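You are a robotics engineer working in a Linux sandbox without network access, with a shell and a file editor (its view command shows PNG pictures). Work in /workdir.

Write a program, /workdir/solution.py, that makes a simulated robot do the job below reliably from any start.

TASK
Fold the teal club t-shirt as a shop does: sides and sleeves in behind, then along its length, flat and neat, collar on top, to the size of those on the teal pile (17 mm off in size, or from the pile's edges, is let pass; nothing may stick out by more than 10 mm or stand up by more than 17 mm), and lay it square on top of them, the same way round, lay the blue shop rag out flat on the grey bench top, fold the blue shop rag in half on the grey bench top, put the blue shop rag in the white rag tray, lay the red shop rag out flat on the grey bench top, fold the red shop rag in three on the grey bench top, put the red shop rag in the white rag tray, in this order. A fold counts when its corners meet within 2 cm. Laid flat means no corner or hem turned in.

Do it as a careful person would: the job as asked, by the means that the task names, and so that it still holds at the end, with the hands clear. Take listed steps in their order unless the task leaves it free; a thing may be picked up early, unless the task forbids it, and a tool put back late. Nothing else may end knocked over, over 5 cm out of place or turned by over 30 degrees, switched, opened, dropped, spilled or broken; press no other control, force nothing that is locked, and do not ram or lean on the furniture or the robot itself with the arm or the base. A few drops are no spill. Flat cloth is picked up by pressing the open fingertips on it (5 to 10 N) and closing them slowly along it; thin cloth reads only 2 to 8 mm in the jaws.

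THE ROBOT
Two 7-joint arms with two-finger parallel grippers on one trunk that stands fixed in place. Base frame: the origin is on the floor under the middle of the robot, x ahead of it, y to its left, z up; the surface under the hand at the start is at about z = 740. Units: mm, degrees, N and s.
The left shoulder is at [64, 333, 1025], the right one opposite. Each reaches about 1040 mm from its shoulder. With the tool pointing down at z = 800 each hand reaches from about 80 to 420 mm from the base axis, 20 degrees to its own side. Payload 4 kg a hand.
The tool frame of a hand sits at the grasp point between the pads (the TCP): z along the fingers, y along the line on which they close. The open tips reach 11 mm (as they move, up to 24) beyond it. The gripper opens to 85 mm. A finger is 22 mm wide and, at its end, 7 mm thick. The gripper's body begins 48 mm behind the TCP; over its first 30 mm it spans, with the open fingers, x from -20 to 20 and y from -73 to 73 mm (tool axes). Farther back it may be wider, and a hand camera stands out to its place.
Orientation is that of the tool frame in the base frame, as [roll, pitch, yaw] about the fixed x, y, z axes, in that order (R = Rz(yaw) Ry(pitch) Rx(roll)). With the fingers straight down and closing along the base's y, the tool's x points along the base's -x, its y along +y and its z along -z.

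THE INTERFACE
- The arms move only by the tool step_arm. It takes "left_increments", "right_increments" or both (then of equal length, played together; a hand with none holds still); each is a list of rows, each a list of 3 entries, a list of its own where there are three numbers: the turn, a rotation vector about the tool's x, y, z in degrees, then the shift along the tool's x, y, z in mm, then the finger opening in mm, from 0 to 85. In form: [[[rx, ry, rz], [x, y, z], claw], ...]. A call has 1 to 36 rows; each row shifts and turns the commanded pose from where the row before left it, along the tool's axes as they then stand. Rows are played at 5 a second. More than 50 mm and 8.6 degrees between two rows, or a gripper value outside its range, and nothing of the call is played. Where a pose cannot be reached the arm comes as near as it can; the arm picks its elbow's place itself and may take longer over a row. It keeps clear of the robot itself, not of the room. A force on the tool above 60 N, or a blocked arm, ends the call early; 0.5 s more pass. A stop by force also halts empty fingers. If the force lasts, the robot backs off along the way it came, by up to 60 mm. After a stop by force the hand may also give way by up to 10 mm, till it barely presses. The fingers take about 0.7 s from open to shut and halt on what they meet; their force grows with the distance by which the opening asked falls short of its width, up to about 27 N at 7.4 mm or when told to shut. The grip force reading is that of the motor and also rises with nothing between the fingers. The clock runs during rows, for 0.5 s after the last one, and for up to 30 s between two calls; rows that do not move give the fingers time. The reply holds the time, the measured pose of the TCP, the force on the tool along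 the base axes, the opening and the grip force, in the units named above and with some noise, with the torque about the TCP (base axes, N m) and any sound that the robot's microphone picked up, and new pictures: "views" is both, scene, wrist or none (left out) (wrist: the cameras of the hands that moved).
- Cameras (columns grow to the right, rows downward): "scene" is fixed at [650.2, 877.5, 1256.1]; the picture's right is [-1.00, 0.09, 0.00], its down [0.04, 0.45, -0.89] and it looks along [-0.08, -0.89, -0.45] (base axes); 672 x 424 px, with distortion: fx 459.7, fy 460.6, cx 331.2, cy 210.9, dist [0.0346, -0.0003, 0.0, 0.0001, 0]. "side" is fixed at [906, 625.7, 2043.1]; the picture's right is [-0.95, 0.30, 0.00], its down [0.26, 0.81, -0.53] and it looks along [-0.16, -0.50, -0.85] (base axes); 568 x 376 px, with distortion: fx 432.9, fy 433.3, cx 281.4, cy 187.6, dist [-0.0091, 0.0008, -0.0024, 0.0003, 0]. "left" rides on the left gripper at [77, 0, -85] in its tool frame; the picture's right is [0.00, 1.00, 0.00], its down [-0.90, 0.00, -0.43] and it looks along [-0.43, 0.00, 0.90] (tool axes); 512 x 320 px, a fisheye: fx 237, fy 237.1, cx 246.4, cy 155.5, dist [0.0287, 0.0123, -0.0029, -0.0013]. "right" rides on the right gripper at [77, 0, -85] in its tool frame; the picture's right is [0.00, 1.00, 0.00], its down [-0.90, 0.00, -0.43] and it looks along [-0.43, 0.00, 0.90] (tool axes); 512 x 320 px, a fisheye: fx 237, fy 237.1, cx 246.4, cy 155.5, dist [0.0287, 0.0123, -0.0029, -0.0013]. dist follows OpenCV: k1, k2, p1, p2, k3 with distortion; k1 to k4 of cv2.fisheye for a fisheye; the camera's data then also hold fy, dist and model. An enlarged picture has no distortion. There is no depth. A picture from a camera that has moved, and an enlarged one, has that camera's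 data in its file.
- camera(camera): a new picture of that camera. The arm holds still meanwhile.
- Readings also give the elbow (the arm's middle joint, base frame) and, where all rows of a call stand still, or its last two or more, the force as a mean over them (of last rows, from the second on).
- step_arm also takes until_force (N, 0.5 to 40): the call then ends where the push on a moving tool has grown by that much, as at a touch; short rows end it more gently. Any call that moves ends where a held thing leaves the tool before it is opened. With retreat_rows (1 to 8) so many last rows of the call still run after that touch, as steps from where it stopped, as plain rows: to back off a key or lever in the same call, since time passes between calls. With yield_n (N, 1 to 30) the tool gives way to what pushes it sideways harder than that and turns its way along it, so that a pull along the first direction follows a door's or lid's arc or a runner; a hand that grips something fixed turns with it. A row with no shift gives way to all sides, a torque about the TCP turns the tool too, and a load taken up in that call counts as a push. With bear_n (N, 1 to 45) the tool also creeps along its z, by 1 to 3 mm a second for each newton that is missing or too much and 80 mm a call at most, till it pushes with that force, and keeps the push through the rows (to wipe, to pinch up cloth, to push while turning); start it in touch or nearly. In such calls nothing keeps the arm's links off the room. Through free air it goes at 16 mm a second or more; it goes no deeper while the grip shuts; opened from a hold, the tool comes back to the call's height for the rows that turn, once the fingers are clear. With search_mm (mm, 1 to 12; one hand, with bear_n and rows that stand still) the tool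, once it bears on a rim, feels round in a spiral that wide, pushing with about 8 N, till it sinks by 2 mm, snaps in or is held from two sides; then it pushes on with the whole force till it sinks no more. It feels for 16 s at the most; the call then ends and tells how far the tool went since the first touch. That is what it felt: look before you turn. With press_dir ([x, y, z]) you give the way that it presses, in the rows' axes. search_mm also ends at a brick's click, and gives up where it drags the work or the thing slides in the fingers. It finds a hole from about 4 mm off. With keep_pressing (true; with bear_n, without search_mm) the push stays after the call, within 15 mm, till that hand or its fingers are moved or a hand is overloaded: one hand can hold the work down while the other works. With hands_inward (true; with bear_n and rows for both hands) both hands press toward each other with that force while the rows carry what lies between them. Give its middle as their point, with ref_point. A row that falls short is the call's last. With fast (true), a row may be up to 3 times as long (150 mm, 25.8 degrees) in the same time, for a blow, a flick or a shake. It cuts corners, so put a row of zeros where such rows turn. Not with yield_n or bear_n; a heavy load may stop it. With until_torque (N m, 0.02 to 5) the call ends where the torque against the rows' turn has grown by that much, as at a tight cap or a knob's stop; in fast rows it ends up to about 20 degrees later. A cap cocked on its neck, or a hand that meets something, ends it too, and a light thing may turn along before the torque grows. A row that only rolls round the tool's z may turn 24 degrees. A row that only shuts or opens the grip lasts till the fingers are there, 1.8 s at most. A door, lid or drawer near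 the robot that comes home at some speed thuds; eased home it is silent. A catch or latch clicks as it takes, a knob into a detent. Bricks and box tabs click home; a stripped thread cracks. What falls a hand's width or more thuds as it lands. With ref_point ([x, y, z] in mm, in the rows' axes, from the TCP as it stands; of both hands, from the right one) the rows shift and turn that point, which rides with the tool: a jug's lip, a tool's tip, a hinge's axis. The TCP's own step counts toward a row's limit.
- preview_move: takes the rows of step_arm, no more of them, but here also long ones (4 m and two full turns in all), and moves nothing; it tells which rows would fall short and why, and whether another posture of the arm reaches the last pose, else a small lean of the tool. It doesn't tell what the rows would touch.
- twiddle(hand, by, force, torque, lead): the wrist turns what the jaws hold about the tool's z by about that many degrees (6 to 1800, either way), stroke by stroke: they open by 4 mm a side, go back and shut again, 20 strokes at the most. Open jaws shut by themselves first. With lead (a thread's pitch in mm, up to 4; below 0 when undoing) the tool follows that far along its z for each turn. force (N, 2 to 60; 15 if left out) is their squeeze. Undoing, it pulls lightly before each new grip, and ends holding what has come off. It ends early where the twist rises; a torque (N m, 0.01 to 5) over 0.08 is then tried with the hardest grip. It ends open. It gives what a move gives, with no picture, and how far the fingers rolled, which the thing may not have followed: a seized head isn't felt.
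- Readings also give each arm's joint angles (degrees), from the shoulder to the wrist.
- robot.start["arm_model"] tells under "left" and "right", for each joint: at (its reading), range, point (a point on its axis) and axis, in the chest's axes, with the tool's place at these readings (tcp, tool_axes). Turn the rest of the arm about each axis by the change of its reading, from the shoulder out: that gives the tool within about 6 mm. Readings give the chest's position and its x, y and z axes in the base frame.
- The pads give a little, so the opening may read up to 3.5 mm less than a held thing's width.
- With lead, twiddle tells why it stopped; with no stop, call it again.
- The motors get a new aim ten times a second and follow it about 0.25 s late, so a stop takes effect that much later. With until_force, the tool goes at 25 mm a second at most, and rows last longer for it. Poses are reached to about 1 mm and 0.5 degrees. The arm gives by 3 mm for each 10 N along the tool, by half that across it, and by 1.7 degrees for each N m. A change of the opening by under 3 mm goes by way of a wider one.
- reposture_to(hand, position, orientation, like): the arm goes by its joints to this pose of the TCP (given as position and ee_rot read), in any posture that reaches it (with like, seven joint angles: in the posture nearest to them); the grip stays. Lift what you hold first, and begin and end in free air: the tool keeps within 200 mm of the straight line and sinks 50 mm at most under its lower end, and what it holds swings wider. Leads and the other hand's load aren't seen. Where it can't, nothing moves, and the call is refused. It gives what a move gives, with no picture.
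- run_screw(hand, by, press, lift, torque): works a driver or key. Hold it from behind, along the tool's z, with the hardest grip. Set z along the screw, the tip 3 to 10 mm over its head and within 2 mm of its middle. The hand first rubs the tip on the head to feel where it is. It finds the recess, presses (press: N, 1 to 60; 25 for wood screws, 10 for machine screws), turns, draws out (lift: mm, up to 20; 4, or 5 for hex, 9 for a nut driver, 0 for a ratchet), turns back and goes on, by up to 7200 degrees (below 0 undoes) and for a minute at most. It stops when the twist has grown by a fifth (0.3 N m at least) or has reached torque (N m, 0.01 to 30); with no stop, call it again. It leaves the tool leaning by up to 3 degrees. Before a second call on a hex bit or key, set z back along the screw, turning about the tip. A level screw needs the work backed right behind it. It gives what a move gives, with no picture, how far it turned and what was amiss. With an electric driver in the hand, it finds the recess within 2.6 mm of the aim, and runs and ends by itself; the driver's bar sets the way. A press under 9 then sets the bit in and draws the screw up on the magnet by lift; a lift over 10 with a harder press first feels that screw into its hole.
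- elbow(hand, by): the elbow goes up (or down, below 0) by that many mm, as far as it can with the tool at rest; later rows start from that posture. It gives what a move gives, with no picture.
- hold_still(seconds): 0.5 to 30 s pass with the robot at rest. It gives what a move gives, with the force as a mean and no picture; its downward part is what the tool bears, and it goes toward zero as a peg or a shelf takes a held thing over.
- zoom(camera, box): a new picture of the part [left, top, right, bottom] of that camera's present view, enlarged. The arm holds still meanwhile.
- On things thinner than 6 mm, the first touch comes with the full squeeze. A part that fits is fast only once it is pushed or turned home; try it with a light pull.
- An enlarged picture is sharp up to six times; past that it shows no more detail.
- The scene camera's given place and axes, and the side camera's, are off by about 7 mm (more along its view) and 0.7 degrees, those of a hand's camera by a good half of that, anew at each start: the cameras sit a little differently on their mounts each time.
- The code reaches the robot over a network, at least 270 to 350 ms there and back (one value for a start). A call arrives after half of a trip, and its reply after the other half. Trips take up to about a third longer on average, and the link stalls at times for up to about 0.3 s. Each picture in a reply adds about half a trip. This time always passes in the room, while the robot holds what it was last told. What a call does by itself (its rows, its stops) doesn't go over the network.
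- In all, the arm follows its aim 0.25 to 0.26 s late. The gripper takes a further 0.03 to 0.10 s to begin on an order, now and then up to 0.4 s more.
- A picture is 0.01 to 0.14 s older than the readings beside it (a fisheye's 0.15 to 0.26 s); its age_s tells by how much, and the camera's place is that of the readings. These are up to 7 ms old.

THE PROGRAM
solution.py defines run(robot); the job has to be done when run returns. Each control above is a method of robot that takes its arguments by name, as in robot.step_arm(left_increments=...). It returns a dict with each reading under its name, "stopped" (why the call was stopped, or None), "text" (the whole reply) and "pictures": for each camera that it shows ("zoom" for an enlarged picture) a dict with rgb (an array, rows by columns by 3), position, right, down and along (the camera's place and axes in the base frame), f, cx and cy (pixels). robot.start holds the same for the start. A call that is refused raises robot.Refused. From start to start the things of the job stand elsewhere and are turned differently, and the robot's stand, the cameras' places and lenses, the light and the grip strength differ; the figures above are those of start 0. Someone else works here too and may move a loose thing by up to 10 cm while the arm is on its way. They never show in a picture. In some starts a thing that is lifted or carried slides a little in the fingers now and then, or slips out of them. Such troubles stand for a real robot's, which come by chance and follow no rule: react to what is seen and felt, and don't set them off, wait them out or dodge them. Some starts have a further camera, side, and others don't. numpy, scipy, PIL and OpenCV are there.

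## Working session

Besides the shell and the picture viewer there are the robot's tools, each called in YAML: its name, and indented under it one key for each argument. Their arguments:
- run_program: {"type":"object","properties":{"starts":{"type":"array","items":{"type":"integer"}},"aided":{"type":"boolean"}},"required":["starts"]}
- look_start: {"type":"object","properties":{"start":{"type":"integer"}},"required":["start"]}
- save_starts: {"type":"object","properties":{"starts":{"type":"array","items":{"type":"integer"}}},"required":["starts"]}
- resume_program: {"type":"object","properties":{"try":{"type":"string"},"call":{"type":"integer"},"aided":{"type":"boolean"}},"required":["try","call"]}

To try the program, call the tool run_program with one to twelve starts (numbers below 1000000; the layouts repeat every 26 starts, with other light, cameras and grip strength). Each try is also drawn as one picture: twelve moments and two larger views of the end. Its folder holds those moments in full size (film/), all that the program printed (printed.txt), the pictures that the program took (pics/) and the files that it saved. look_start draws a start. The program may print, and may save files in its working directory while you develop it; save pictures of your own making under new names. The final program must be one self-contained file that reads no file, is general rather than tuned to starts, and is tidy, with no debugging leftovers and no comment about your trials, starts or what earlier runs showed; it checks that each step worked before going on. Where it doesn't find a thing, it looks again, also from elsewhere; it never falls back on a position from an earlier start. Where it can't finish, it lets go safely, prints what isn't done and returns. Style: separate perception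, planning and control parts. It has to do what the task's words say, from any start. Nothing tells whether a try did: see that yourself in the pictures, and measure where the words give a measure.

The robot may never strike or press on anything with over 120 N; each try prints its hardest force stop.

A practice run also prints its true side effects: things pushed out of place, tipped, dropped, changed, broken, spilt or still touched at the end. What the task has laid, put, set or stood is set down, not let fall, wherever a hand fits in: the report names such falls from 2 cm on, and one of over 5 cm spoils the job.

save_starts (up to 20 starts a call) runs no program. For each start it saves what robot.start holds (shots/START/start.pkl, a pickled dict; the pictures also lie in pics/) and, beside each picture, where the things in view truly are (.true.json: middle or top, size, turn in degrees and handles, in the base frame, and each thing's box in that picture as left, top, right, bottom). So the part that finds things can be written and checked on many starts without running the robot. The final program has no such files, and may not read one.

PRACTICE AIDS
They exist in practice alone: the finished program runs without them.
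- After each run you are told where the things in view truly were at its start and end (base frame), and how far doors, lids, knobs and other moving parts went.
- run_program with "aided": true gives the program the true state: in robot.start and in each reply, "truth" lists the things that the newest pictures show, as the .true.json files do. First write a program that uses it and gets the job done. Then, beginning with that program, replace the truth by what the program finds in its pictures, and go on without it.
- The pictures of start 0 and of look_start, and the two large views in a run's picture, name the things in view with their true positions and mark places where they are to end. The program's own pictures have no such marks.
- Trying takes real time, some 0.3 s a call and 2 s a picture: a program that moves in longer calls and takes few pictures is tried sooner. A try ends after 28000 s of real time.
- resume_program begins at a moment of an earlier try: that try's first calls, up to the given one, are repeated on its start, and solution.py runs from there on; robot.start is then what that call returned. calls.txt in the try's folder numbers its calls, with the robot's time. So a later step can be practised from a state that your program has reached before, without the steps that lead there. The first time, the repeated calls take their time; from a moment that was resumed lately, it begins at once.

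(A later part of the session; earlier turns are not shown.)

```bash
cd /workdir; cat src/g_plan.py
```

```text
# ======================================================================================
# Planning
# ======================================================================================

class Room:
    """What the arms and the cloths have to keep clear of."""

    NEAR, FAR, STAND_TOP = 200.0, 990.0, 900.0

    def __init__(self):
        self.right, self.left = -490.0, 500.0
        self.pile = self.tray = None
        self.cloths = {}

    def arm_gap(self, balls):
        """How far rows of balls keep from the walls, the robot's stand, the bench and what stands on it."""
        x, y, z = np.moveaxis(balls, -1, 0)
        under = z - BALL_RADII * (np.arange(len(BALL_RADII)) < len(BALL_RADII) - 1)
        gaps = [y - BALL_RADII - self.right - 12, self.FAR - x - BALL_RADII, under[..., :-1] - BENCH - 4,
                np.maximum(x - self.NEAR + 15, z - self.STAND_TOP) - BALL_RADII]
        if self.pile:
            gaps.append(np.maximum(self.pile.distance(balls[..., :2]) - BALL_RADII - 12, under - PILE_TOP - 3))
        if self.tray:
            off_rim = np.abs((np.abs(self.tray.local(balls[..., :2])) - self.tray.size / 2 + 2).max(-1))
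            gaps.append(np.maximum(off_rim - BALL_RADII, under - TRAY_RIM - 6))
        return min(gap.min() for gap in gaps)

    def finger_gap(self, spots, floor):
        """How far fingertips at these places keep from the tray's rim and from the sides of the pile."""
        off_rim = np.abs((np.abs(self.tray.local(spots)) - self.tray.size / 2 + 2).max(-1)).min() - 2
        return math.inf if floor >= PILE_TOP else min(off_rim, self.pile.distance(spots).min() - 6)

    def floor_at(self, place):
        """The height of what lies under a place."""
        if self.pile.distance(place) == 0:
            return PILE_TOP
        return TRAY_FLOOR if self.tray.distance(place) == 0 else BENCH

    def space(self, cloth):
        """A function that tells how far places lie from the bench's edges and from the other things."""
        grid = Grid((100, -760), (1100, 860), 8.0)
        places = grid.places()
        x, y = np.moveaxis(places, -1, 0)
        free = (x > self.NEAR) & (x < self.FAR) & (y > self.right) & (y < self.left)
        for box in (self.pile, self.tray):
            free &= box.distance(places) > 0
        for other, shape in self.cloths.items():
            if other != cloth:
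                free &= shape.inside(places) < 0
        field = grid.cell * (ndimage.distance_transform_edt(free) - ndimage.distance_transform_edt(~free))
        return lambda spots: grid.read(field, spots)

    def placings(self, cloth, footprint, bearings, bother):
        """Places, bearings and costs for a footprint (points along and across the bearing); the best first.

        bother(places, bearing) adds what else speaks against them.
        """
        space = self.space(cloth)
        places = Grid((220, -500), (900, 700), 20.0).places().reshape(-1, 2)
        found = []
        for bearing in bearings:
            crowding = np.maximum(28 - space(places[:, None] + rotated(footprint, bearing)), 0)
            costs = 4 * crowding.max(1) + 8 * crowding.mean(1) + bother(places, bearing)
            found += [(costs[i], bearing, places[i]) for i in np.argsort(costs)[:40]]
        given = []
        for cost, bearing, place in sorted(found, key=lambda entry: entry[0]):
            if not any(abs(wrap(bearing - b)) < 20 and length(place - p) < 50 for b, p in given):
                given.append((bearing, place))
                yield place, bearing, cost


class Grip:
    """Where and how to pinch cloth.

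    The fingers come down round spot and close along outward, or up to play degrees off it. The hand
    slides meanwhile, so that one finger may stay put. spare is the cloth beyond the pinch, and least
    is what the jaws should read.
    """

    def __init__(self, spot, outward, opening, spare, play=30, slide=0.0, floor=BENCH, dip=0.0, least=1.85):
        self.spot, self.outward, self.least = np.asarray(spot, float), unit(outward), least
        self.opening, self.spare, self.play, self.floor, self.dip = opening, spare, play, floor, dip
        self.slide = -slide * opening / 2 * self.outward
        self.held = self.spot + self.slide
        self.edge = self.held + self.outward * spare

    @classmethod
    def across(cls, edge, outward, opening, depth, **options):
        """Rolls an edge up against the outer finger; the inner one comes down so deep within the cloth."""
        grip = cls(edge - unit(outward) * (depth - opening / 2), outward, opening, depth - 4, **options)
        grip.edge = np.asarray(edge, float)
        return grip


class Stop:
    """A moment of a move: where the fingertips are, and by how much the cloth has turned since the pinch."""

    def __init__(self, places, heights, turn=0.0, pace=45.0, lean=(0.0, 0.0)):
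        self.places = np.reshape(places, (-1, 2))
        self.heights = np.broadcast_to(heights, len(self.places))
        self.turn, self.pace, self.lean = turn, pace, np.asarray(lean)


class Move:
    """Grips, the stops that they go through, and how they let go.

    At the end the held edges face along ways, and the fingers go on that way by stroke. An edge that
    was turned over is stroked flat; any other is unrolled. result is where the cloth should then lie.
    """

    def __init__(self, grips, stops, ways, stroke, unroll=False, result=None, opening=20.0, rise=1.0):
        self.grips, self.stops, self.stroke, self.unroll, self.result = grips, stops, stroke, unroll, result
        self.ways = np.broadcast_to(ways, (len(grips), 2))
        self.back = (max(grip.spare for grip in grips) + V['uback']) * unroll
        self.opening, self.rise = self.back + 4 if unroll else opening, rise

    def finger_gap(self, room):
        """How far the fingers keep from the tray and the pile as they let go."""
        first, last = (-self.back, self.stroke + self.opening) if self.unroll else (
            -self.opening / 2, self.stroke + self.opening / 2)
        end = self.stops[-1]
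        return min(room.finger_gap(finger_track(place, way, first, last), end.heights[0])
                   for place, way in zip(end.places, self.ways))


def finger_track(place, way, first, last):
    """Points of the patch that fingers cover, from first to last along a way."""
    along, across = np.meshgrid(np.linspace(first - 7, last + 7, 15), (-11, 0, 11))
    return place + along[..., None] * way + across[..., None] * left_of(way)


class Stance:
    """A hand over a grip, turned to a yaw and tilted about the line on which it closes."""

    HOVER = 9.0

    def __init__(self, hand, arm, room, grip, yaw, tilt):
        self.hand, self.arm, self.room, self.grip, self.known = hand, arm, room, grip, {}
        height = grip.floor + self.HOVER + 11 * abs(math.sin(math.radians(tilt)))
        self.pose = tool_at((*grip.spot, height), yaw, tilt * direction(yaw) - grip.dip * grip.outward, fingertips(grip.opening))

    def posture(self, swivel):
        """The arm's joints and balls, or None if it cannot stand so."""
        if swivel not in self.known:
            joints = self.arm.natural(self.pose, swivel)
            balls = None if joints is None else self.arm.balls(joints)
            self.known[swivel] = (joints, balls) if joints is not None and self.room.arm_gap(balls) > 0 else None
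        return self.known[swivel]


class Hold:
    """One hand's way of taking a grip and carrying it through stops; its lean turns with the cloth."""

    def __init__(self, stance, index, stops, lean):
        self.stance, self.index, self.stops, self.lean = stance, index, stops, lean
        self.hand, self.arm, self.grip, self.pinch = stance.hand, stance.arm, stance.grip, stance.pose
        self.traced, self.posture, self.cost = {}, None, 0.0

    def pose(self, stop):
        place, yaw = stop.places[self.index], self.pinch[3] + stop.turn
        lean = rotated(self.lean, stop.turn) + stop.lean
        pose = self.arm.posed((*place, stop.heights[self.index]), yaw, lean, fingertips())
        return shifted(pose, up=np.abs(tool_axes(pose)[2, :2]) @ (11, 8))

    def way(self):
        return [shifted(self.pinch, self.grip.slide, 12)] + [self.pose(stop) for stop in self.stops]

    def hand_balls(self):
        return np.array([pose[:3] + HAND_BALLS @ tool_axes(pose).T for pose in self.way])

    def balls(self, counts, swivel):
        """The arm's balls along the move, or None if it can't be made."""
        if swivel not in self.traced:
            keys = [self.pinch] + self.way
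            poses = [a + (b - a) * k / n for a, b, n in zip(keys, keys[1:], counts) for k in range(1, n + 1)]
            traced = self.arm.trace(self.stance.posture(swivel)[0], poses)
            self.traced[swivel] = traced[1] if traced and self.stance.room.arm_gap(traced[1]) > 0 else None
        return self.traced[swivel]


def hold_choices(hand, arm, room, grips, index, stops):
    """The ways in which a hand may take one of the grips, each with a cost and the elbow's swivel."""
    grip, choices = grips[index], []
    inward = unit(grips[1 - index].held - grip.held) if len(grips) == 2 else np.array([0, -SIDE[hand]])
    for off in (0, grip.play, -grip.play):
        closing = rotated(grip.outward, off)
        if room.finger_gap(finger_track(grip.spot, closing, -grip.opening / 2, grip.opening / 2), grip.floor) < 7:
            continue
        for yaw, tilt in itertools.product(arm.yaws(grip.spot, heading(closing) - 90), (0, 15, -15, 30, -30, 45, -45)):
            stance = Stance(hand, arm, room, grip, yaw, tilt)
            twist = max(abs(yaw + stop.turn - arm.mid_yaw(stop.places[index])) for stop in stops)
            if twist < 185 and 250 < arm.upright(stance.pose)[4] < arm.upper + arm.fore - 14:
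                for lean in (0, 16, 32, 48):
                    hold = Hold(stance, index, stops, lean * inward)
                    cost = 18 * bool(off) + 0.5 * abs(tilt) + 0.5 * lean + 0.25 * max(twist - 90, 0)
                    choices += [(cost + 0.6 * abs(swivel), hold, swivel) for swivel in (0, 45, -45)]
    return sorted(choices, key=lambda choice: choice[0])[:250]


def plan_holds(arms, resting, room, grips, stops, effort=160):
    """The holds with which the hands can take these grips through these stops, or None.

    resting holds the balls of each arm when it is out of the way.
    """
    tips = [np.array([(*grip.edge, grip.floor) for grip in grips])] * 2
    tips += [np.column_stack([stop.places, stop.heights]) for stop in stops]
    turns = np.abs(np.diff([0, 0] + [stop.turn for stop in stops]))
    counts = [1 + int(max(np.linalg.norm(b - a, axis=1).max() / 70, turn / 20))
              for a, b, turn in zip(tips, tips[1:], turns)]
    teams = []
    for hands in itertools.permutations(HANDS, len(grips)):
        stretch = sum(max(max(length(t[i] - arms[h].shoulder) for t in tips) - 650, 0) for i, h in enumerate(hands))
        crossed = max(max(SIDE[hands[0]] * (t[-1, 1] - t[0, 1]) for t in tips), 0)
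        if stretch < 680 and crossed < 130:
            choices = [hold_choices(h, arms[h], room, grips, i, stops) for i, h in enumerate(hands)]
            teams += [(0.1 * stretch + 0.2 * crossed + sum(c[0] for c in team), team) for team in itertools.product(*choices)]

    @functools.cache
    def can_stand(*stances):
        postures = [stance.posture(swivel) for stance, swivel in stances]
        return all(postures) and (len(postures) == 1 or arms_apart(postures[0][1], postures[1][1]) > 0)

    @functools.cache
    def hands_clear(*holds):
        return len(holds) == 1 or arms_apart(holds[0].hand_balls, holds[1].hand_balls) > 0

    for cost, team in sorted(teams, key=lambda entry: entry[0]):
        holds, balls = [hold for _, hold, _ in team], []
        if (any(hold.traced.get(swivel, True) is None for _, hold, swivel in team)
                or not can_stand(*((hold.stance, swivel) for _, hold, swivel in team)) or not hands_clear(*holds)):
            continue
        for _, hold, swivel in team:
            effort -= 0.01 if swivel in hold.traced else 1
            balls.append(hold.balls(counts, swivel))
            if balls[-1] is None:
                break
        else:
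            if arms_apart(balls[0], balls[1] if len(team) == 2 else resting[OTHER[holds[0].hand]]) > 0:
                for _, hold, swivel in team:
                    hold.posture, hold.cost = hold.stance.posture(swivel)[0], cost
                return holds
        if effort < 0:
            break
    return None


def hang_stops(grips, centre, hang, above, turn):
    """Stops that lift held cloth till it hangs free and bring the grips above these places."""
    spots = np.array([grip.held for grip in grips])
    middle, goal = spots.mean(0), above.mean(0)
    start = middle + np.clip(0.6 * (centre - middle), -120, 120)
    start += (np.clip(start, (380, -250), (640, 330)) - start) * 0.6
    stops = [Stop(spots, grips[0].floor + 45), Stop(spots - middle + start, BENCH + hang + 40)]
    steps = 1 + int(abs(turn) / 40)
    for k in range(1, steps + 1):
        share = k / steps
        apart = rotated(spots - middle, share * turn) * (1 - share) + rotated(above - goal, (share - 1) * turn) * share
        stops.append(Stop(start + (goal - start) * share + apart, BENCH + hang + 40 - 20 * share, share * turn))
    return stops


def lay_stops(ends, bearing, run, turn):
    """Stops that draw hanging cloth out on the bench, toward a bearing, till the grips are at the ends."""
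    last = min(70.0, 0.3 * run)
    return [Stop(ends - last * direction(bearing), BENCH + 0.45 * last, turn), Stop(ends, BENCH + 3, turn, pace=25)]


def fold_stops(grips, goals, floor, lean):
    """Stops that turn the held flap over, so that the edge at each grip comes to lie at its goal."""
    held = np.array([grip.edge - grip.outward * grip.spare for grip in grips])
    inward = unit(np.mean(goals, axis=0) - held.mean(0))
    runs = np.array([goal - inward * grip.spare for grip, goal in zip(grips, goals)]) - held
    flaps = np.linalg.norm(runs, axis=1) / 2
    return [Stop(held + along * runs, floor + 3 + up * flaps, pace=25, lean=-share * lean * inward)
            for along, up, share in V['arc']]


def halving_stops(grips, way, hang):
    """Stops that lift a ridge till both halves of the cloth hang from it, and draw them down, one on the other."""
    held, lean, drag = np.array([grip.held for grip in grips]), -V['rlean'] * way, V['rdrag']
    touch = held + (25 - drag) * way
    return [Stop(held, BENCH + 0.6 * hang, pace=25), Stop(held, BENCH + hang + 20, pace=25),
            Stop(touch - 45 * way, BENCH + hang + 50, pace=25), Stop(touch, BENCH + hang + 20, pace=15),
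            Stop(touch + 0.45 * hang * way, BENCH + 0.92 * hang, pace=15),
            Stop(touch + (0.8 * hang + 0.65 * drag) * way, BENCH + 0.3 * hang, pace=15, lean=lean),
            Stop(touch + (hang + drag) * way, BENCH + V['rlow'], pace=15, lean=lean)]


def transfer_stops(grips, packet, goal, floor, flip=False, lean=0.0):
    """Stops that lift a folded cloth by the edge that its box's axis points to, and lay it into the box goal.

    That edge ends up where the axis of goal points to; with flip, the other face comes up.
    """
    turn = wrap(heading(goal.axis) - heading(packet.axis) + 180 * flip)
    held = np.array([grip.edge - grip.outward * grip.spare for grip in grips])
    middle = held.mean(0)
    ahead = packet.local(middle)[0]
    hang = ahead + packet.size[0] / 2
    high = max(floor, PILE_TOP) + hang + 40
    start, end = middle - 0.8 * hang * packet.axis, goal.at(ahead + goal.size[0] / 2 - packet.size[0] / 2, 0)
    above = end - goal.axis * (hang + V['drag3'])
    stops = [Stop(held - back * hang * packet.axis, grips[0].floor + 10 + up * hang, pace=25)
             for back, up in ((0.15, 0.3), (0.5, 0.72), (0.8, 1.05))]
    for share in np.linspace(0, 1, 2 + int(abs(turn) / 30)):
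        stops.append(Stop(start + (above - start) * share + rotated(held - middle, share * turn), high, share * turn, pace=25))
    apart = rotated(held - middle, turn)
    lean = -lean * goal.axis
    stops.append(Stop(above + apart, floor + hang + 14, turn, pace=8, lean=lean))
    stops += [Stop(end + apart - goal.axis * (back * hang + drag * V['drag3']), floor + V['tlow'] + up * hang, turn, pace=15, lean=lean)
              for back, drag, up in ((0.85, 1, 0.9), (0.55, 0.6, 0.66), (0.2, 0.2, 0.3), (0, 0, 0))]
    return stops


def level_stops(grips, packet, goal, floor):
    """Stops that carry a folded cloth level, from its box into the box goal."""
    turn = wrap(heading(goal.axis) - heading(packet.axis))
    held = np.array([grip.held for grip in grips]) - packet.centre
    stops = [Stop(packet.centre + (goal.centre - packet.centre) * share + rotated(held, share * turn), TRAY_RIM + 50, share * turn, pace=18)
             for share in np.linspace(0, 1, 2 + int(abs(turn) / 30))]
    return stops + [Stop(stops[-1].places, floor + 4, turn, pace=12)]


def camera_poses(arms, sample, outline):
    """Hands and poses from which a hand's camera sees most of an outline; the best first."""
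    middle = (outline.min(0) + outline.max(0)) / 2
    found = []
    for hand, height, ahead, turn in itertools.product(HANDS, (400, 490, 580), (-70, -20, 30, 80), (0, 90)):
        yaw = 180 - turn * SIDE[hand]
        place = np.clip(middle + ahead * direction(yaw + 180), (330, -380), (760, 640))
        pose = arms[hand].posed((*place, BENCH + height), yaw, -10 * direction(yaw), CAMERA_ON_TOOL)
        seen = sample.from_pose(pose).sees(outline, BENCH).mean()
        found.append((600 * (1 - seen) + 0.12 * height + 0.15 * length(place - middle) + 0.25 * turn
                      + 0.5 * length(pose[4:]) + 0.1 * max(-SIDE[hand] * place[1], -60), hand, pose))
    return [(hand, pose) for _, hand, pose in sorted(found, key=lambda entry: entry[0])]
```

```bash
cd /workdir; cat src/h_ctl.py
```

```text
# ======================================================================================
# Control
# ======================================================================================

class Slip(Trouble):
    """The fingers did not get the cloth, or lost it."""


class Body:
    """Moves the arms along poses, after checking the way against the joints and the room."""

    CALL_ROWS = 36
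    CLEAR = BENCH + 150

    def __init__(self, robot, room):
        self.robot, self.room = robot, room
        chest = np.array(robot.start["chest position"], float)
        self.arms = {h: Arm(robot.start["arm_model"][h], chest) for h in HANDS}
        self.reply = dict(robot.start)
        self.opening = {h: min(85.0, self.width(h)) for h in HANDS}

    def resting(self):
        """The balls of each arm at its resting place."""
        return {h: self.arms[h].balls(self.posture(h, self.rest(h))) for h in HANDS}

    def note(self, reply):
        self.reply.update(reply)
        return reply

    def joints(self, hand):
        return np.array(self.reply[hand + "_joint angles"], float)

    def pose(self, hand):
        return self.arms[hand].pose_of(np.array(self.reply[hand + "_position"], float),
                                       self.reply[hand + "_ee_rot"], self.joints(hand))

    def tip(self, hand):
        pose = self.pose(hand)
        return pose[:3] + tool_axes(pose) @ fingertips(self.width(hand))

    def width(self, hand):
        return float(self.reply[hand + "_width"])

    def picture(self, hand):
        return self.note(self.robot.camera(camera=hand))["pictures"][hand]

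    def enlarged(self, hand, box):
        return self.note(self.robot.zoom(camera=hand, box=[int(v) for v in box]))["pictures"]["zoom"]

    def passable(self, ways, twist=360.0):
        """Whether these ways can be gone; an arm that is too near to something may not come nearer."""
        now = {h: self.arms[h].balls(self.joints(h))[None] for h in HANDS}
        balls = dict(now)
        for hand, rows in in_step({h: self.pose(h) for h in ways}, ways, 55).items():
            traced = self.arms[hand].trace(self.joints(hand), rows, twist)
            if traced is None or self.room.arm_gap(traced[1]) < min(0, self.room.arm_gap(now[hand])) - 4:
                return False
            balls[hand] = traced[1]
        return arms_apart(*balls.values()) > min(0, arms_apart(*now.values())) - 4

    def swing_gap(self, steps):
        """The least gap that is left when the arms go by their joints, one after the other, to these postures."""
        joints, gaps = {h: self.joints(h) for h in HANDS}, [0.0]
        for hand, _, posture in steps:
            balls, other = self.arms[hand].sweep(joints[hand], posture), self.arms[OTHER[hand]].balls(joints[OTHER[hand]])
            gaps += [self.room.arm_gap(balls) - min(0, self.room.arm_gap(balls[0])), balls[:, -1, 2].min() - BENCH - 85,
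                     arms_apart(balls, other) - min(0, arms_apart(balls[0], other))]
            joints[hand] = posture
        return min(gaps)

    def swing(self, targets):
        """Brings the arms by their joints to poses and postures, if need be by way of their resting places."""
        rests = {h: (h, self.rest(h), self.posture(h, self.rest(h))) for h in HANDS}
        ends = {h: (h, *targets[h]) for h in HANDS}
        plans = [[rests[h] for h in first] + [ends[h] for h in order]
                 for count in range(3) for first in itertools.permutations(HANDS, count) for order in (HANDS, HANDS[::-1])]
        for steps in plans:
            if self.swing_gap(steps) < -6:
                continue
            try:
                for hand, pose, posture in steps:
                    if np.abs(posture - self.joints(hand)).max() > 3:
                        angles = Rotation.from_matrix(tool_axes(pose)).as_euler("xyz", degrees=True)
                        self.note(self.robot.reposture_to(hand=hand, position=pose[:3].tolist(),
                                                          orientation=angles.tolist(), like=posture.tolist()))
            except self.robot.Refused:
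                continue
            if all(length(self.pose(h)[:3] - targets[h][0][:3]) < 20 for h in HANDS):
                return True
        return False

    def posture(self, hand, pose):
        """Joint angles for a pose that keep the arm clear of the room."""
        arm = self.arms[hand]
        for swivel in (0, 35, -35, 70, -70):
            joints = arm.natural(pose, swivel)
            if joints is not None and self.room.arm_gap(arm.balls(joints)) > 0:
                return joints
        raise NoWay("the arm finds no posture there")

    def play(self, rows, openings=None, **options):
        """Plays rows of poses; openings gives a hand one opening, or one for each row. Tells why it stopped early."""
        count = len(next(iter(rows.values())))
        claws = {h: np.broadcast_to((openings or {}).get(h, self.opening[h]), count) for h in rows}
        for first in range(0, count, self.CALL_ROWS):
            calls = {}
            for h in rows:
                last, steps = self.pose(h) if first == 0 else rows[h][first - 1], []
                for pose, claw in list(zip(rows[h], claws[h]))[first:first + self.CALL_ROWS]:
                    axes = tool_axes(last)
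                    turn = np.degrees(turn_vector(axes.T @ tool_axes(pose)))
                    steps.append([turn.round(3).tolist(), (axes.T @ (pose[:3] - last[:3])).round(3).tolist(),
                                  round(float(claw), 2)])
                    last = pose
                calls[h + "_increments"] = steps
                self.opening[h] = steps[-1][2]
            try:
                stopped = self.note(self.robot.step_arm(**calls, **options))["stopped"]
            except self.robot.Refused as refusal:
                stopped = str(refusal) or "a move was refused"
            if stopped:
                return stopped
        return None

    def follow(self, ways, pace=45.0, openings=None, **options):
        """Goes through the poses on straight lines."""
        return self.play(in_step({h: self.pose(h) for h in ways}, ways, pace), openings, **options)

    def go(self, ways, pace=45.0, openings=None, within=12.0):
        """Follows ways, and checks that their end was reached."""
        stopped = self.follow(ways, pace, openings)
        if stopped or any(length(self.pose(h)[:3] - ways[h][-1][:3]) > within for h in ways):
            raise Trouble(stopped or "an arm fell short")

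    def above(self, hand, pose):
        """A pose over this one, clear of everything on the bench."""
        return pose if pose[2] >= self.CLEAR else self.arms[hand].posed((*pose[:2], self.CLEAR), pose[3], pose[4:])

    def aside(self, hand, poses, by):
        """A hand's pose drawn back toward its resting place and away from the other hand."""
        pose = poses[hand]
        way = self.rest(hand)[:2] - pose[:2]
        return shifted(pose, unit(unit(way) + 0.7 * unit(pose[:2] - poses[OTHER[hand]][:2])) * min(by, length(way) + 40))

    def rest(self, hand, yaw=None):
        """The hand's resting place, turned as nearly to a yaw as is easy."""
        place = (390.0, max(SIDE[hand] * 400.0, self.room.right + 150), 1080.0)
        middle = self.arms[hand].mid_yaw(place)
        return self.arms[hand].posed(place, middle if yaw is None else np.clip(yaw, middle - 90, middle + 90))

    def travel(self, goals, openings, then=None, postures=None, retry=True):
        """Brings the empty hands to goals, in postures from which they can go on through then.

        postures are known to allow that. A hand without a goal goes out of the way.
        """
        goals = {h: goals[h] if h in goals else self.rest(h, self.pose(h)[3]) for h in HANDS}
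        highs = {h: self.above(h, goals[h]) for h in HANDS}
        rises = {h: [self.above(h, self.pose(h))] for h in HANDS}
        steps = len(next(iter(then.values()))) if then else 0
        onward = {h: [goals[h]] + (then or {}).get(h, [goals[h]] * steps) for h in HANDS}
        if self.passable({h: rises[h] + [highs[h]] + onward[h] for h in HANDS}, 100 if retry else 360):
            self.go({h: rises[h] + [highs[h], goals[h]] for h in HANDS}, openings=openings)
            return
        if any(self.pose(h)[2] < self.CLEAR - 5 for h in HANDS):
            self.follow(rises)
            parting = {h: [self.aside(h, {k: self.pose(k) for k in HANDS}, 130)] for h in HANDS}
            if arms_apart(*(self.arms[h].balls(self.joints(h)) for h in HANDS)) < 60 and self.passable(parting):
                self.follow(parting)
        if self.swing_in(goals, highs, postures or {}, openings):
            return
        if not retry:
            raise NoWay("the hands cannot get there")
        self.withdraw()
        self.travel(goals, openings, then, postures, retry=False)

    def swing_in(self, goals, highs, postures, openings):
        """Swings the arms to waiting places and goes on to the goals, with both hands at once or one by one."""
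        for spreads in sorted(itertools.product((0, 130, 260, 390), repeat=2), key=sum):
            targets, balls = {}, {}
            for hand, spread in zip(HANDS, spreads):
                start = goals[hand] if hand in postures else highs[hand]
                known = postures[hand] if hand in postures else self.posture(hand, start)
                wait = self.aside(hand, highs, spread)
                traced = self.arms[hand].trace(known, [*np.linspace(start, highs[hand], 4), *np.linspace(highs[hand], wait, 6)])
                if traced and self.room.arm_gap(traced[1]) > -6:
                    targets[hand], balls[hand] = (wait, traced[0]), traced[1]
            if len(targets) < 2:
                continue
            orders = [[HANDS]] * bool(arms_apart(*balls.values()) > -8)
            orders += [[(a,), (b,)] for a, b in itertools.permutations(HANDS)
                       if min(arms_apart(balls[a], balls[b][-1]), arms_apart(balls[a][0], balls[b]) + 18) > 10]
            if orders and self.swing(targets):
                for hands in orders[0]:
                    self.go({h: [highs[h], goals[h]] for h in hands}, openings=openings)
                return True
        return False

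    def withdraw(self):
        """Raises the elbows and takes the hands to their resting places on straight lines, as far as they can go."""
        for hand in 2 * HANDS:
            if np.abs(self.joints(hand)[[0, 2]]).max() > 100:
                with contextlib.suppress(self.robot.Refused):
                    self.note(self.robot.elbow(hand=hand, by=150))
            pose = self.pose(hand)
            way = {hand: [self.above(hand, pose), self.rest(hand, pose[3])]}
            if length(pose[:3] - way[hand][-1][:3]) > 40 and self.passable(way):
                self.follow(way)


class Fingers:
    """Pinches cloth, carries it and lets it go."""

    EMPTY = 0.6

    def __init__(self, body):
        self.body = body

    @staticmethod
    def ways(holds, stops):
        return {hold.hand: [hold.pose(stop) for stop in stops] for hold in holds}

    def pinch(self, holds):
        """Takes the grips, in postures that allow the stops to come; a hand that gets nothing tries again, wider."""
        body = self.body
        body.travel({hold.hand: hold.pinch for hold in holds}, {hold.hand: hold.grip.opening for hold in holds},
                    {hold.hand: hold.way for hold in holds}, {hold.hand: hold.posture for hold in holds})
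        hook('hover', holds)
        self.shut(holds)
        for wider in (8, 14):
            empty = [hold for hold in holds if body.width(hold.hand) < (hold.grip.least if wider == 8 else self.EMPTY)]
            if empty:
                hook('again', [(hold.hand, body.width(hold.hand)) for hold in empty])
                again = {hold.hand: hold.pinch for hold in empty}
                body.follow({h: [shifted(body.pose(h), up=20)] for h in again})
                body.go({h: [shifted(pose, up=up) for up in (12, 12, 12, 0)] for h, pose in again.items()},
                        openings={hold.hand: hold.grip.opening + wider for hold in empty})
                self.shut(empty)
        hook('pinched', holds)
        self.check(holds)

    def shut(self, holds):
        """Presses the open fingertips on the cloth and closes them along it."""
        body = self.body
        shares, sink = np.array([1, 1, 1, 1, *np.linspace(1, 0, V['n'] + 1)[1:], 0]), 5.0
        for _ in range(3):
            rows, openings = {}, {}
            for hold in holds:
                pose, width = body.pose(hold.hand), body.width(hold.hand)
                slide = hold.grip.slide * width / hold.grip.opening
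                rows[hold.hand] = [shifted(pose, (1 - share) * slide + (0.3 * (k % 2), 0), -sink * min(k + 1, 2) / 2)
                                   for k, share in enumerate(shares)]
                openings[hold.hand] = shares * max(width, 0) * (width > 8)
            if not body.play(rows, openings, bear_n=V['press']):
                break
            shares, sink = shares[2:], 0.0

    def check(self, holds):
        if any(self.body.width(hold.hand) < self.EMPTY for hold in holds):
            raise Slip("the fingers are empty")

    def carry(self, holds, stops, first=False):
        body = self.body
        ways, paces = self.ways(holds, stops), [stop.pace for stop in stops]
        if first:
            ways, paces = {h: [shifted(body.pose(h), up=16)] + way for h, way in ways.items()}, [16] + paces
        try:
            if V['film']:
                for k, pace in enumerate(paces):
                    body.go({h: [way[k]] for h, way in ways.items()}, pace, within=30)
                    hook('film', holds)
            else:
                body.go(ways, paces, within=30)
        finally:
            self.check(holds)

    def stretch(self, holds, most):
        """Draws the hands apart till the cloth is taut, and tells how far apart they then are."""
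        body = self.body
        a, b = (body.tip(hold.hand)[:2] for hold in holds)
        apart = unit(a - b) * max(most - length(a - b), 10) / 2
        body.follow({hold.hand: [shifted(body.pose(hold.hand), sign * apart)] for hold, sign in zip(holds, (1, -1))},
                    pace=5, until_force=V['taut'])
        self.check(holds)
        a, b = (body.tip(hold.hand)[:2] for hold in holds)
        return length(a - b)

    def let_go(self, holds, move):
        hook('laid', holds)
        (self.unroll if move.unroll else self.stroke)(holds, move)
        hook('released', holds)

    def stroke(self, holds, move):
        """Opens the fingers and strokes the edge of the cloth outward as they leave it."""
        body = self.body
        path = [(0, 0)] * 2 + [(move.stroke * k / 3, move.rise * k / 3) for k in (1, 2, 3)] * (move.stroke > 0)
        path += [(move.stroke, 16), (move.stroke, 56)]
        body.play({hold.hand: [shifted(body.pose(hold.hand), out * way, up) for out, up in path]
                   for hold, way in zip(holds, move.ways)},
                  {hold.hand: max(move.opening, body.width(hold.hand) + 17) for hold in holds})

    def unroll(self, holds, move):
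        """Sets the fingers down, draws the cloth back with the inner one till its edge lies flat, and forward again."""
        body = self.body
        rows, openings = {}, {}
        for hold, way in zip(holds, move.ways):
            pose, out = body.pose(hold.hand), rotated(hold.grip.outward, move.stops[-1].turn)
            jaws = unit(tool_axes(pose)[:2, 1])
            jaws *= np.sign(jaws @ out)
            back = -move.back * out
            path = [(np.array([0.3 * (k % 2), 0]), 0) for k in range(3)]
            path += [(back * k / 5, move.opening * k / 5) for k in range(1, 6)]
            path += [(back + (move.stroke * way - back) * k / 5, move.opening) for k in range(6)]
            rows[hold.hand] = [shifted(pose, inner + jaws * opening / 2, -2) for inner, opening in path]
            openings[hold.hand] = np.array([opening for _, opening in path], float)
        if body.play(rows, openings, bear_n=V['kpress']):
            body.play({h: [body.pose(h)] * 3 for h in rows}, dict.fromkeys(rows, move.opening))
        body.follow({h: [shifted(body.pose(h), up=45)] for h in rows})

    def smooth(self, hold, path):
        """Presses the fingertips along a path: places of the inner finger, outward from the grip's spot, and openings."""
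        body, hand, grip, axes = self.body, hold.hand, hold.grip, tool_axes(hold.pinch)
        jaws = unit(axes[:2, 1]) * np.sign(axes[:2, 1] @ grip.outward)

        def pose(inner, opening, height):
            shift = axes @ (fingertips(grip.opening) - fingertips(opening))
            return shifted(hold.pinch, shift[:2] + jaws * (inner + opening / 2), shift[2] + height - Stance.HOVER)

        path = [path[0]] * 3 + [*path, path[-1]]
        body.travel({hand: pose(*path[0], 35)}, {hand: path[0][1]}, {hand: [pose(*path[0], 5)]}, {hand: hold.posture})
        body.go({hand: [pose(*path[0], 5)]})
        body.play({hand: [shifted(pose(*step, 0), (0.3 * (k % 2), 0)) for k, step in enumerate(path)]},
                  {hand: [opening for _, opening in path]}, bear_n=V['ipress'])
        body.follow({hand: [shifted(body.pose(hand), up=45)]})

    def pat(self, hold, stops):
        """Takes the shut fingers through stops."""
        self.body.travel({hold.hand: hold.pinch}, {hold.hand: 2}, {hold.hand: hold.way}, {hold.hand: hold.posture})
        self.body.go(self.ways([hold], stops), 48)

    def put_down(self):
        """Lowers whatever the hands still hold, over the middle of the bench if they can, and opens them."""
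        body, room = self.body, self.body.room
        shut = [h for h in HANDS if body.opening[h] < 1]
        full = [h for h in shut if body.width(h) > self.EMPTY]
        if not shut:
            return
        tips = {h: body.tip(h) for h in shut}
        if full and max(tips[h][2] for h in full) > BENCH + 60:
            middle = np.mean([tips[h][:2] for h in full], axis=0)
            for share in (1, 0.5, 0):
                shift, ways = share * (np.clip(middle, (480, -60), (620, 160)) - middle), {}
                for h, tip in tips.items():
                    place = tip[:2] + shift
                    near = min(box.distance(place) for box in (room.pile, room.tray)) < 50
                    low = (PILE_TOP + 15 if near else BENCH + 20) + 130 * (h not in full)
                    ways[h] = [body.arms[h].posed((*place, z), body.pose(h)[3], point=fingertips()) for z in (tip[2], low)]
                if body.passable(ways):
                    body.follow(ways)
                    break
        body.play({h: [shifted(body.pose(h), up=up) for up in (0, 0, 15, 45)] for h in shut}, dict.fromkeys(shut, 34))
```

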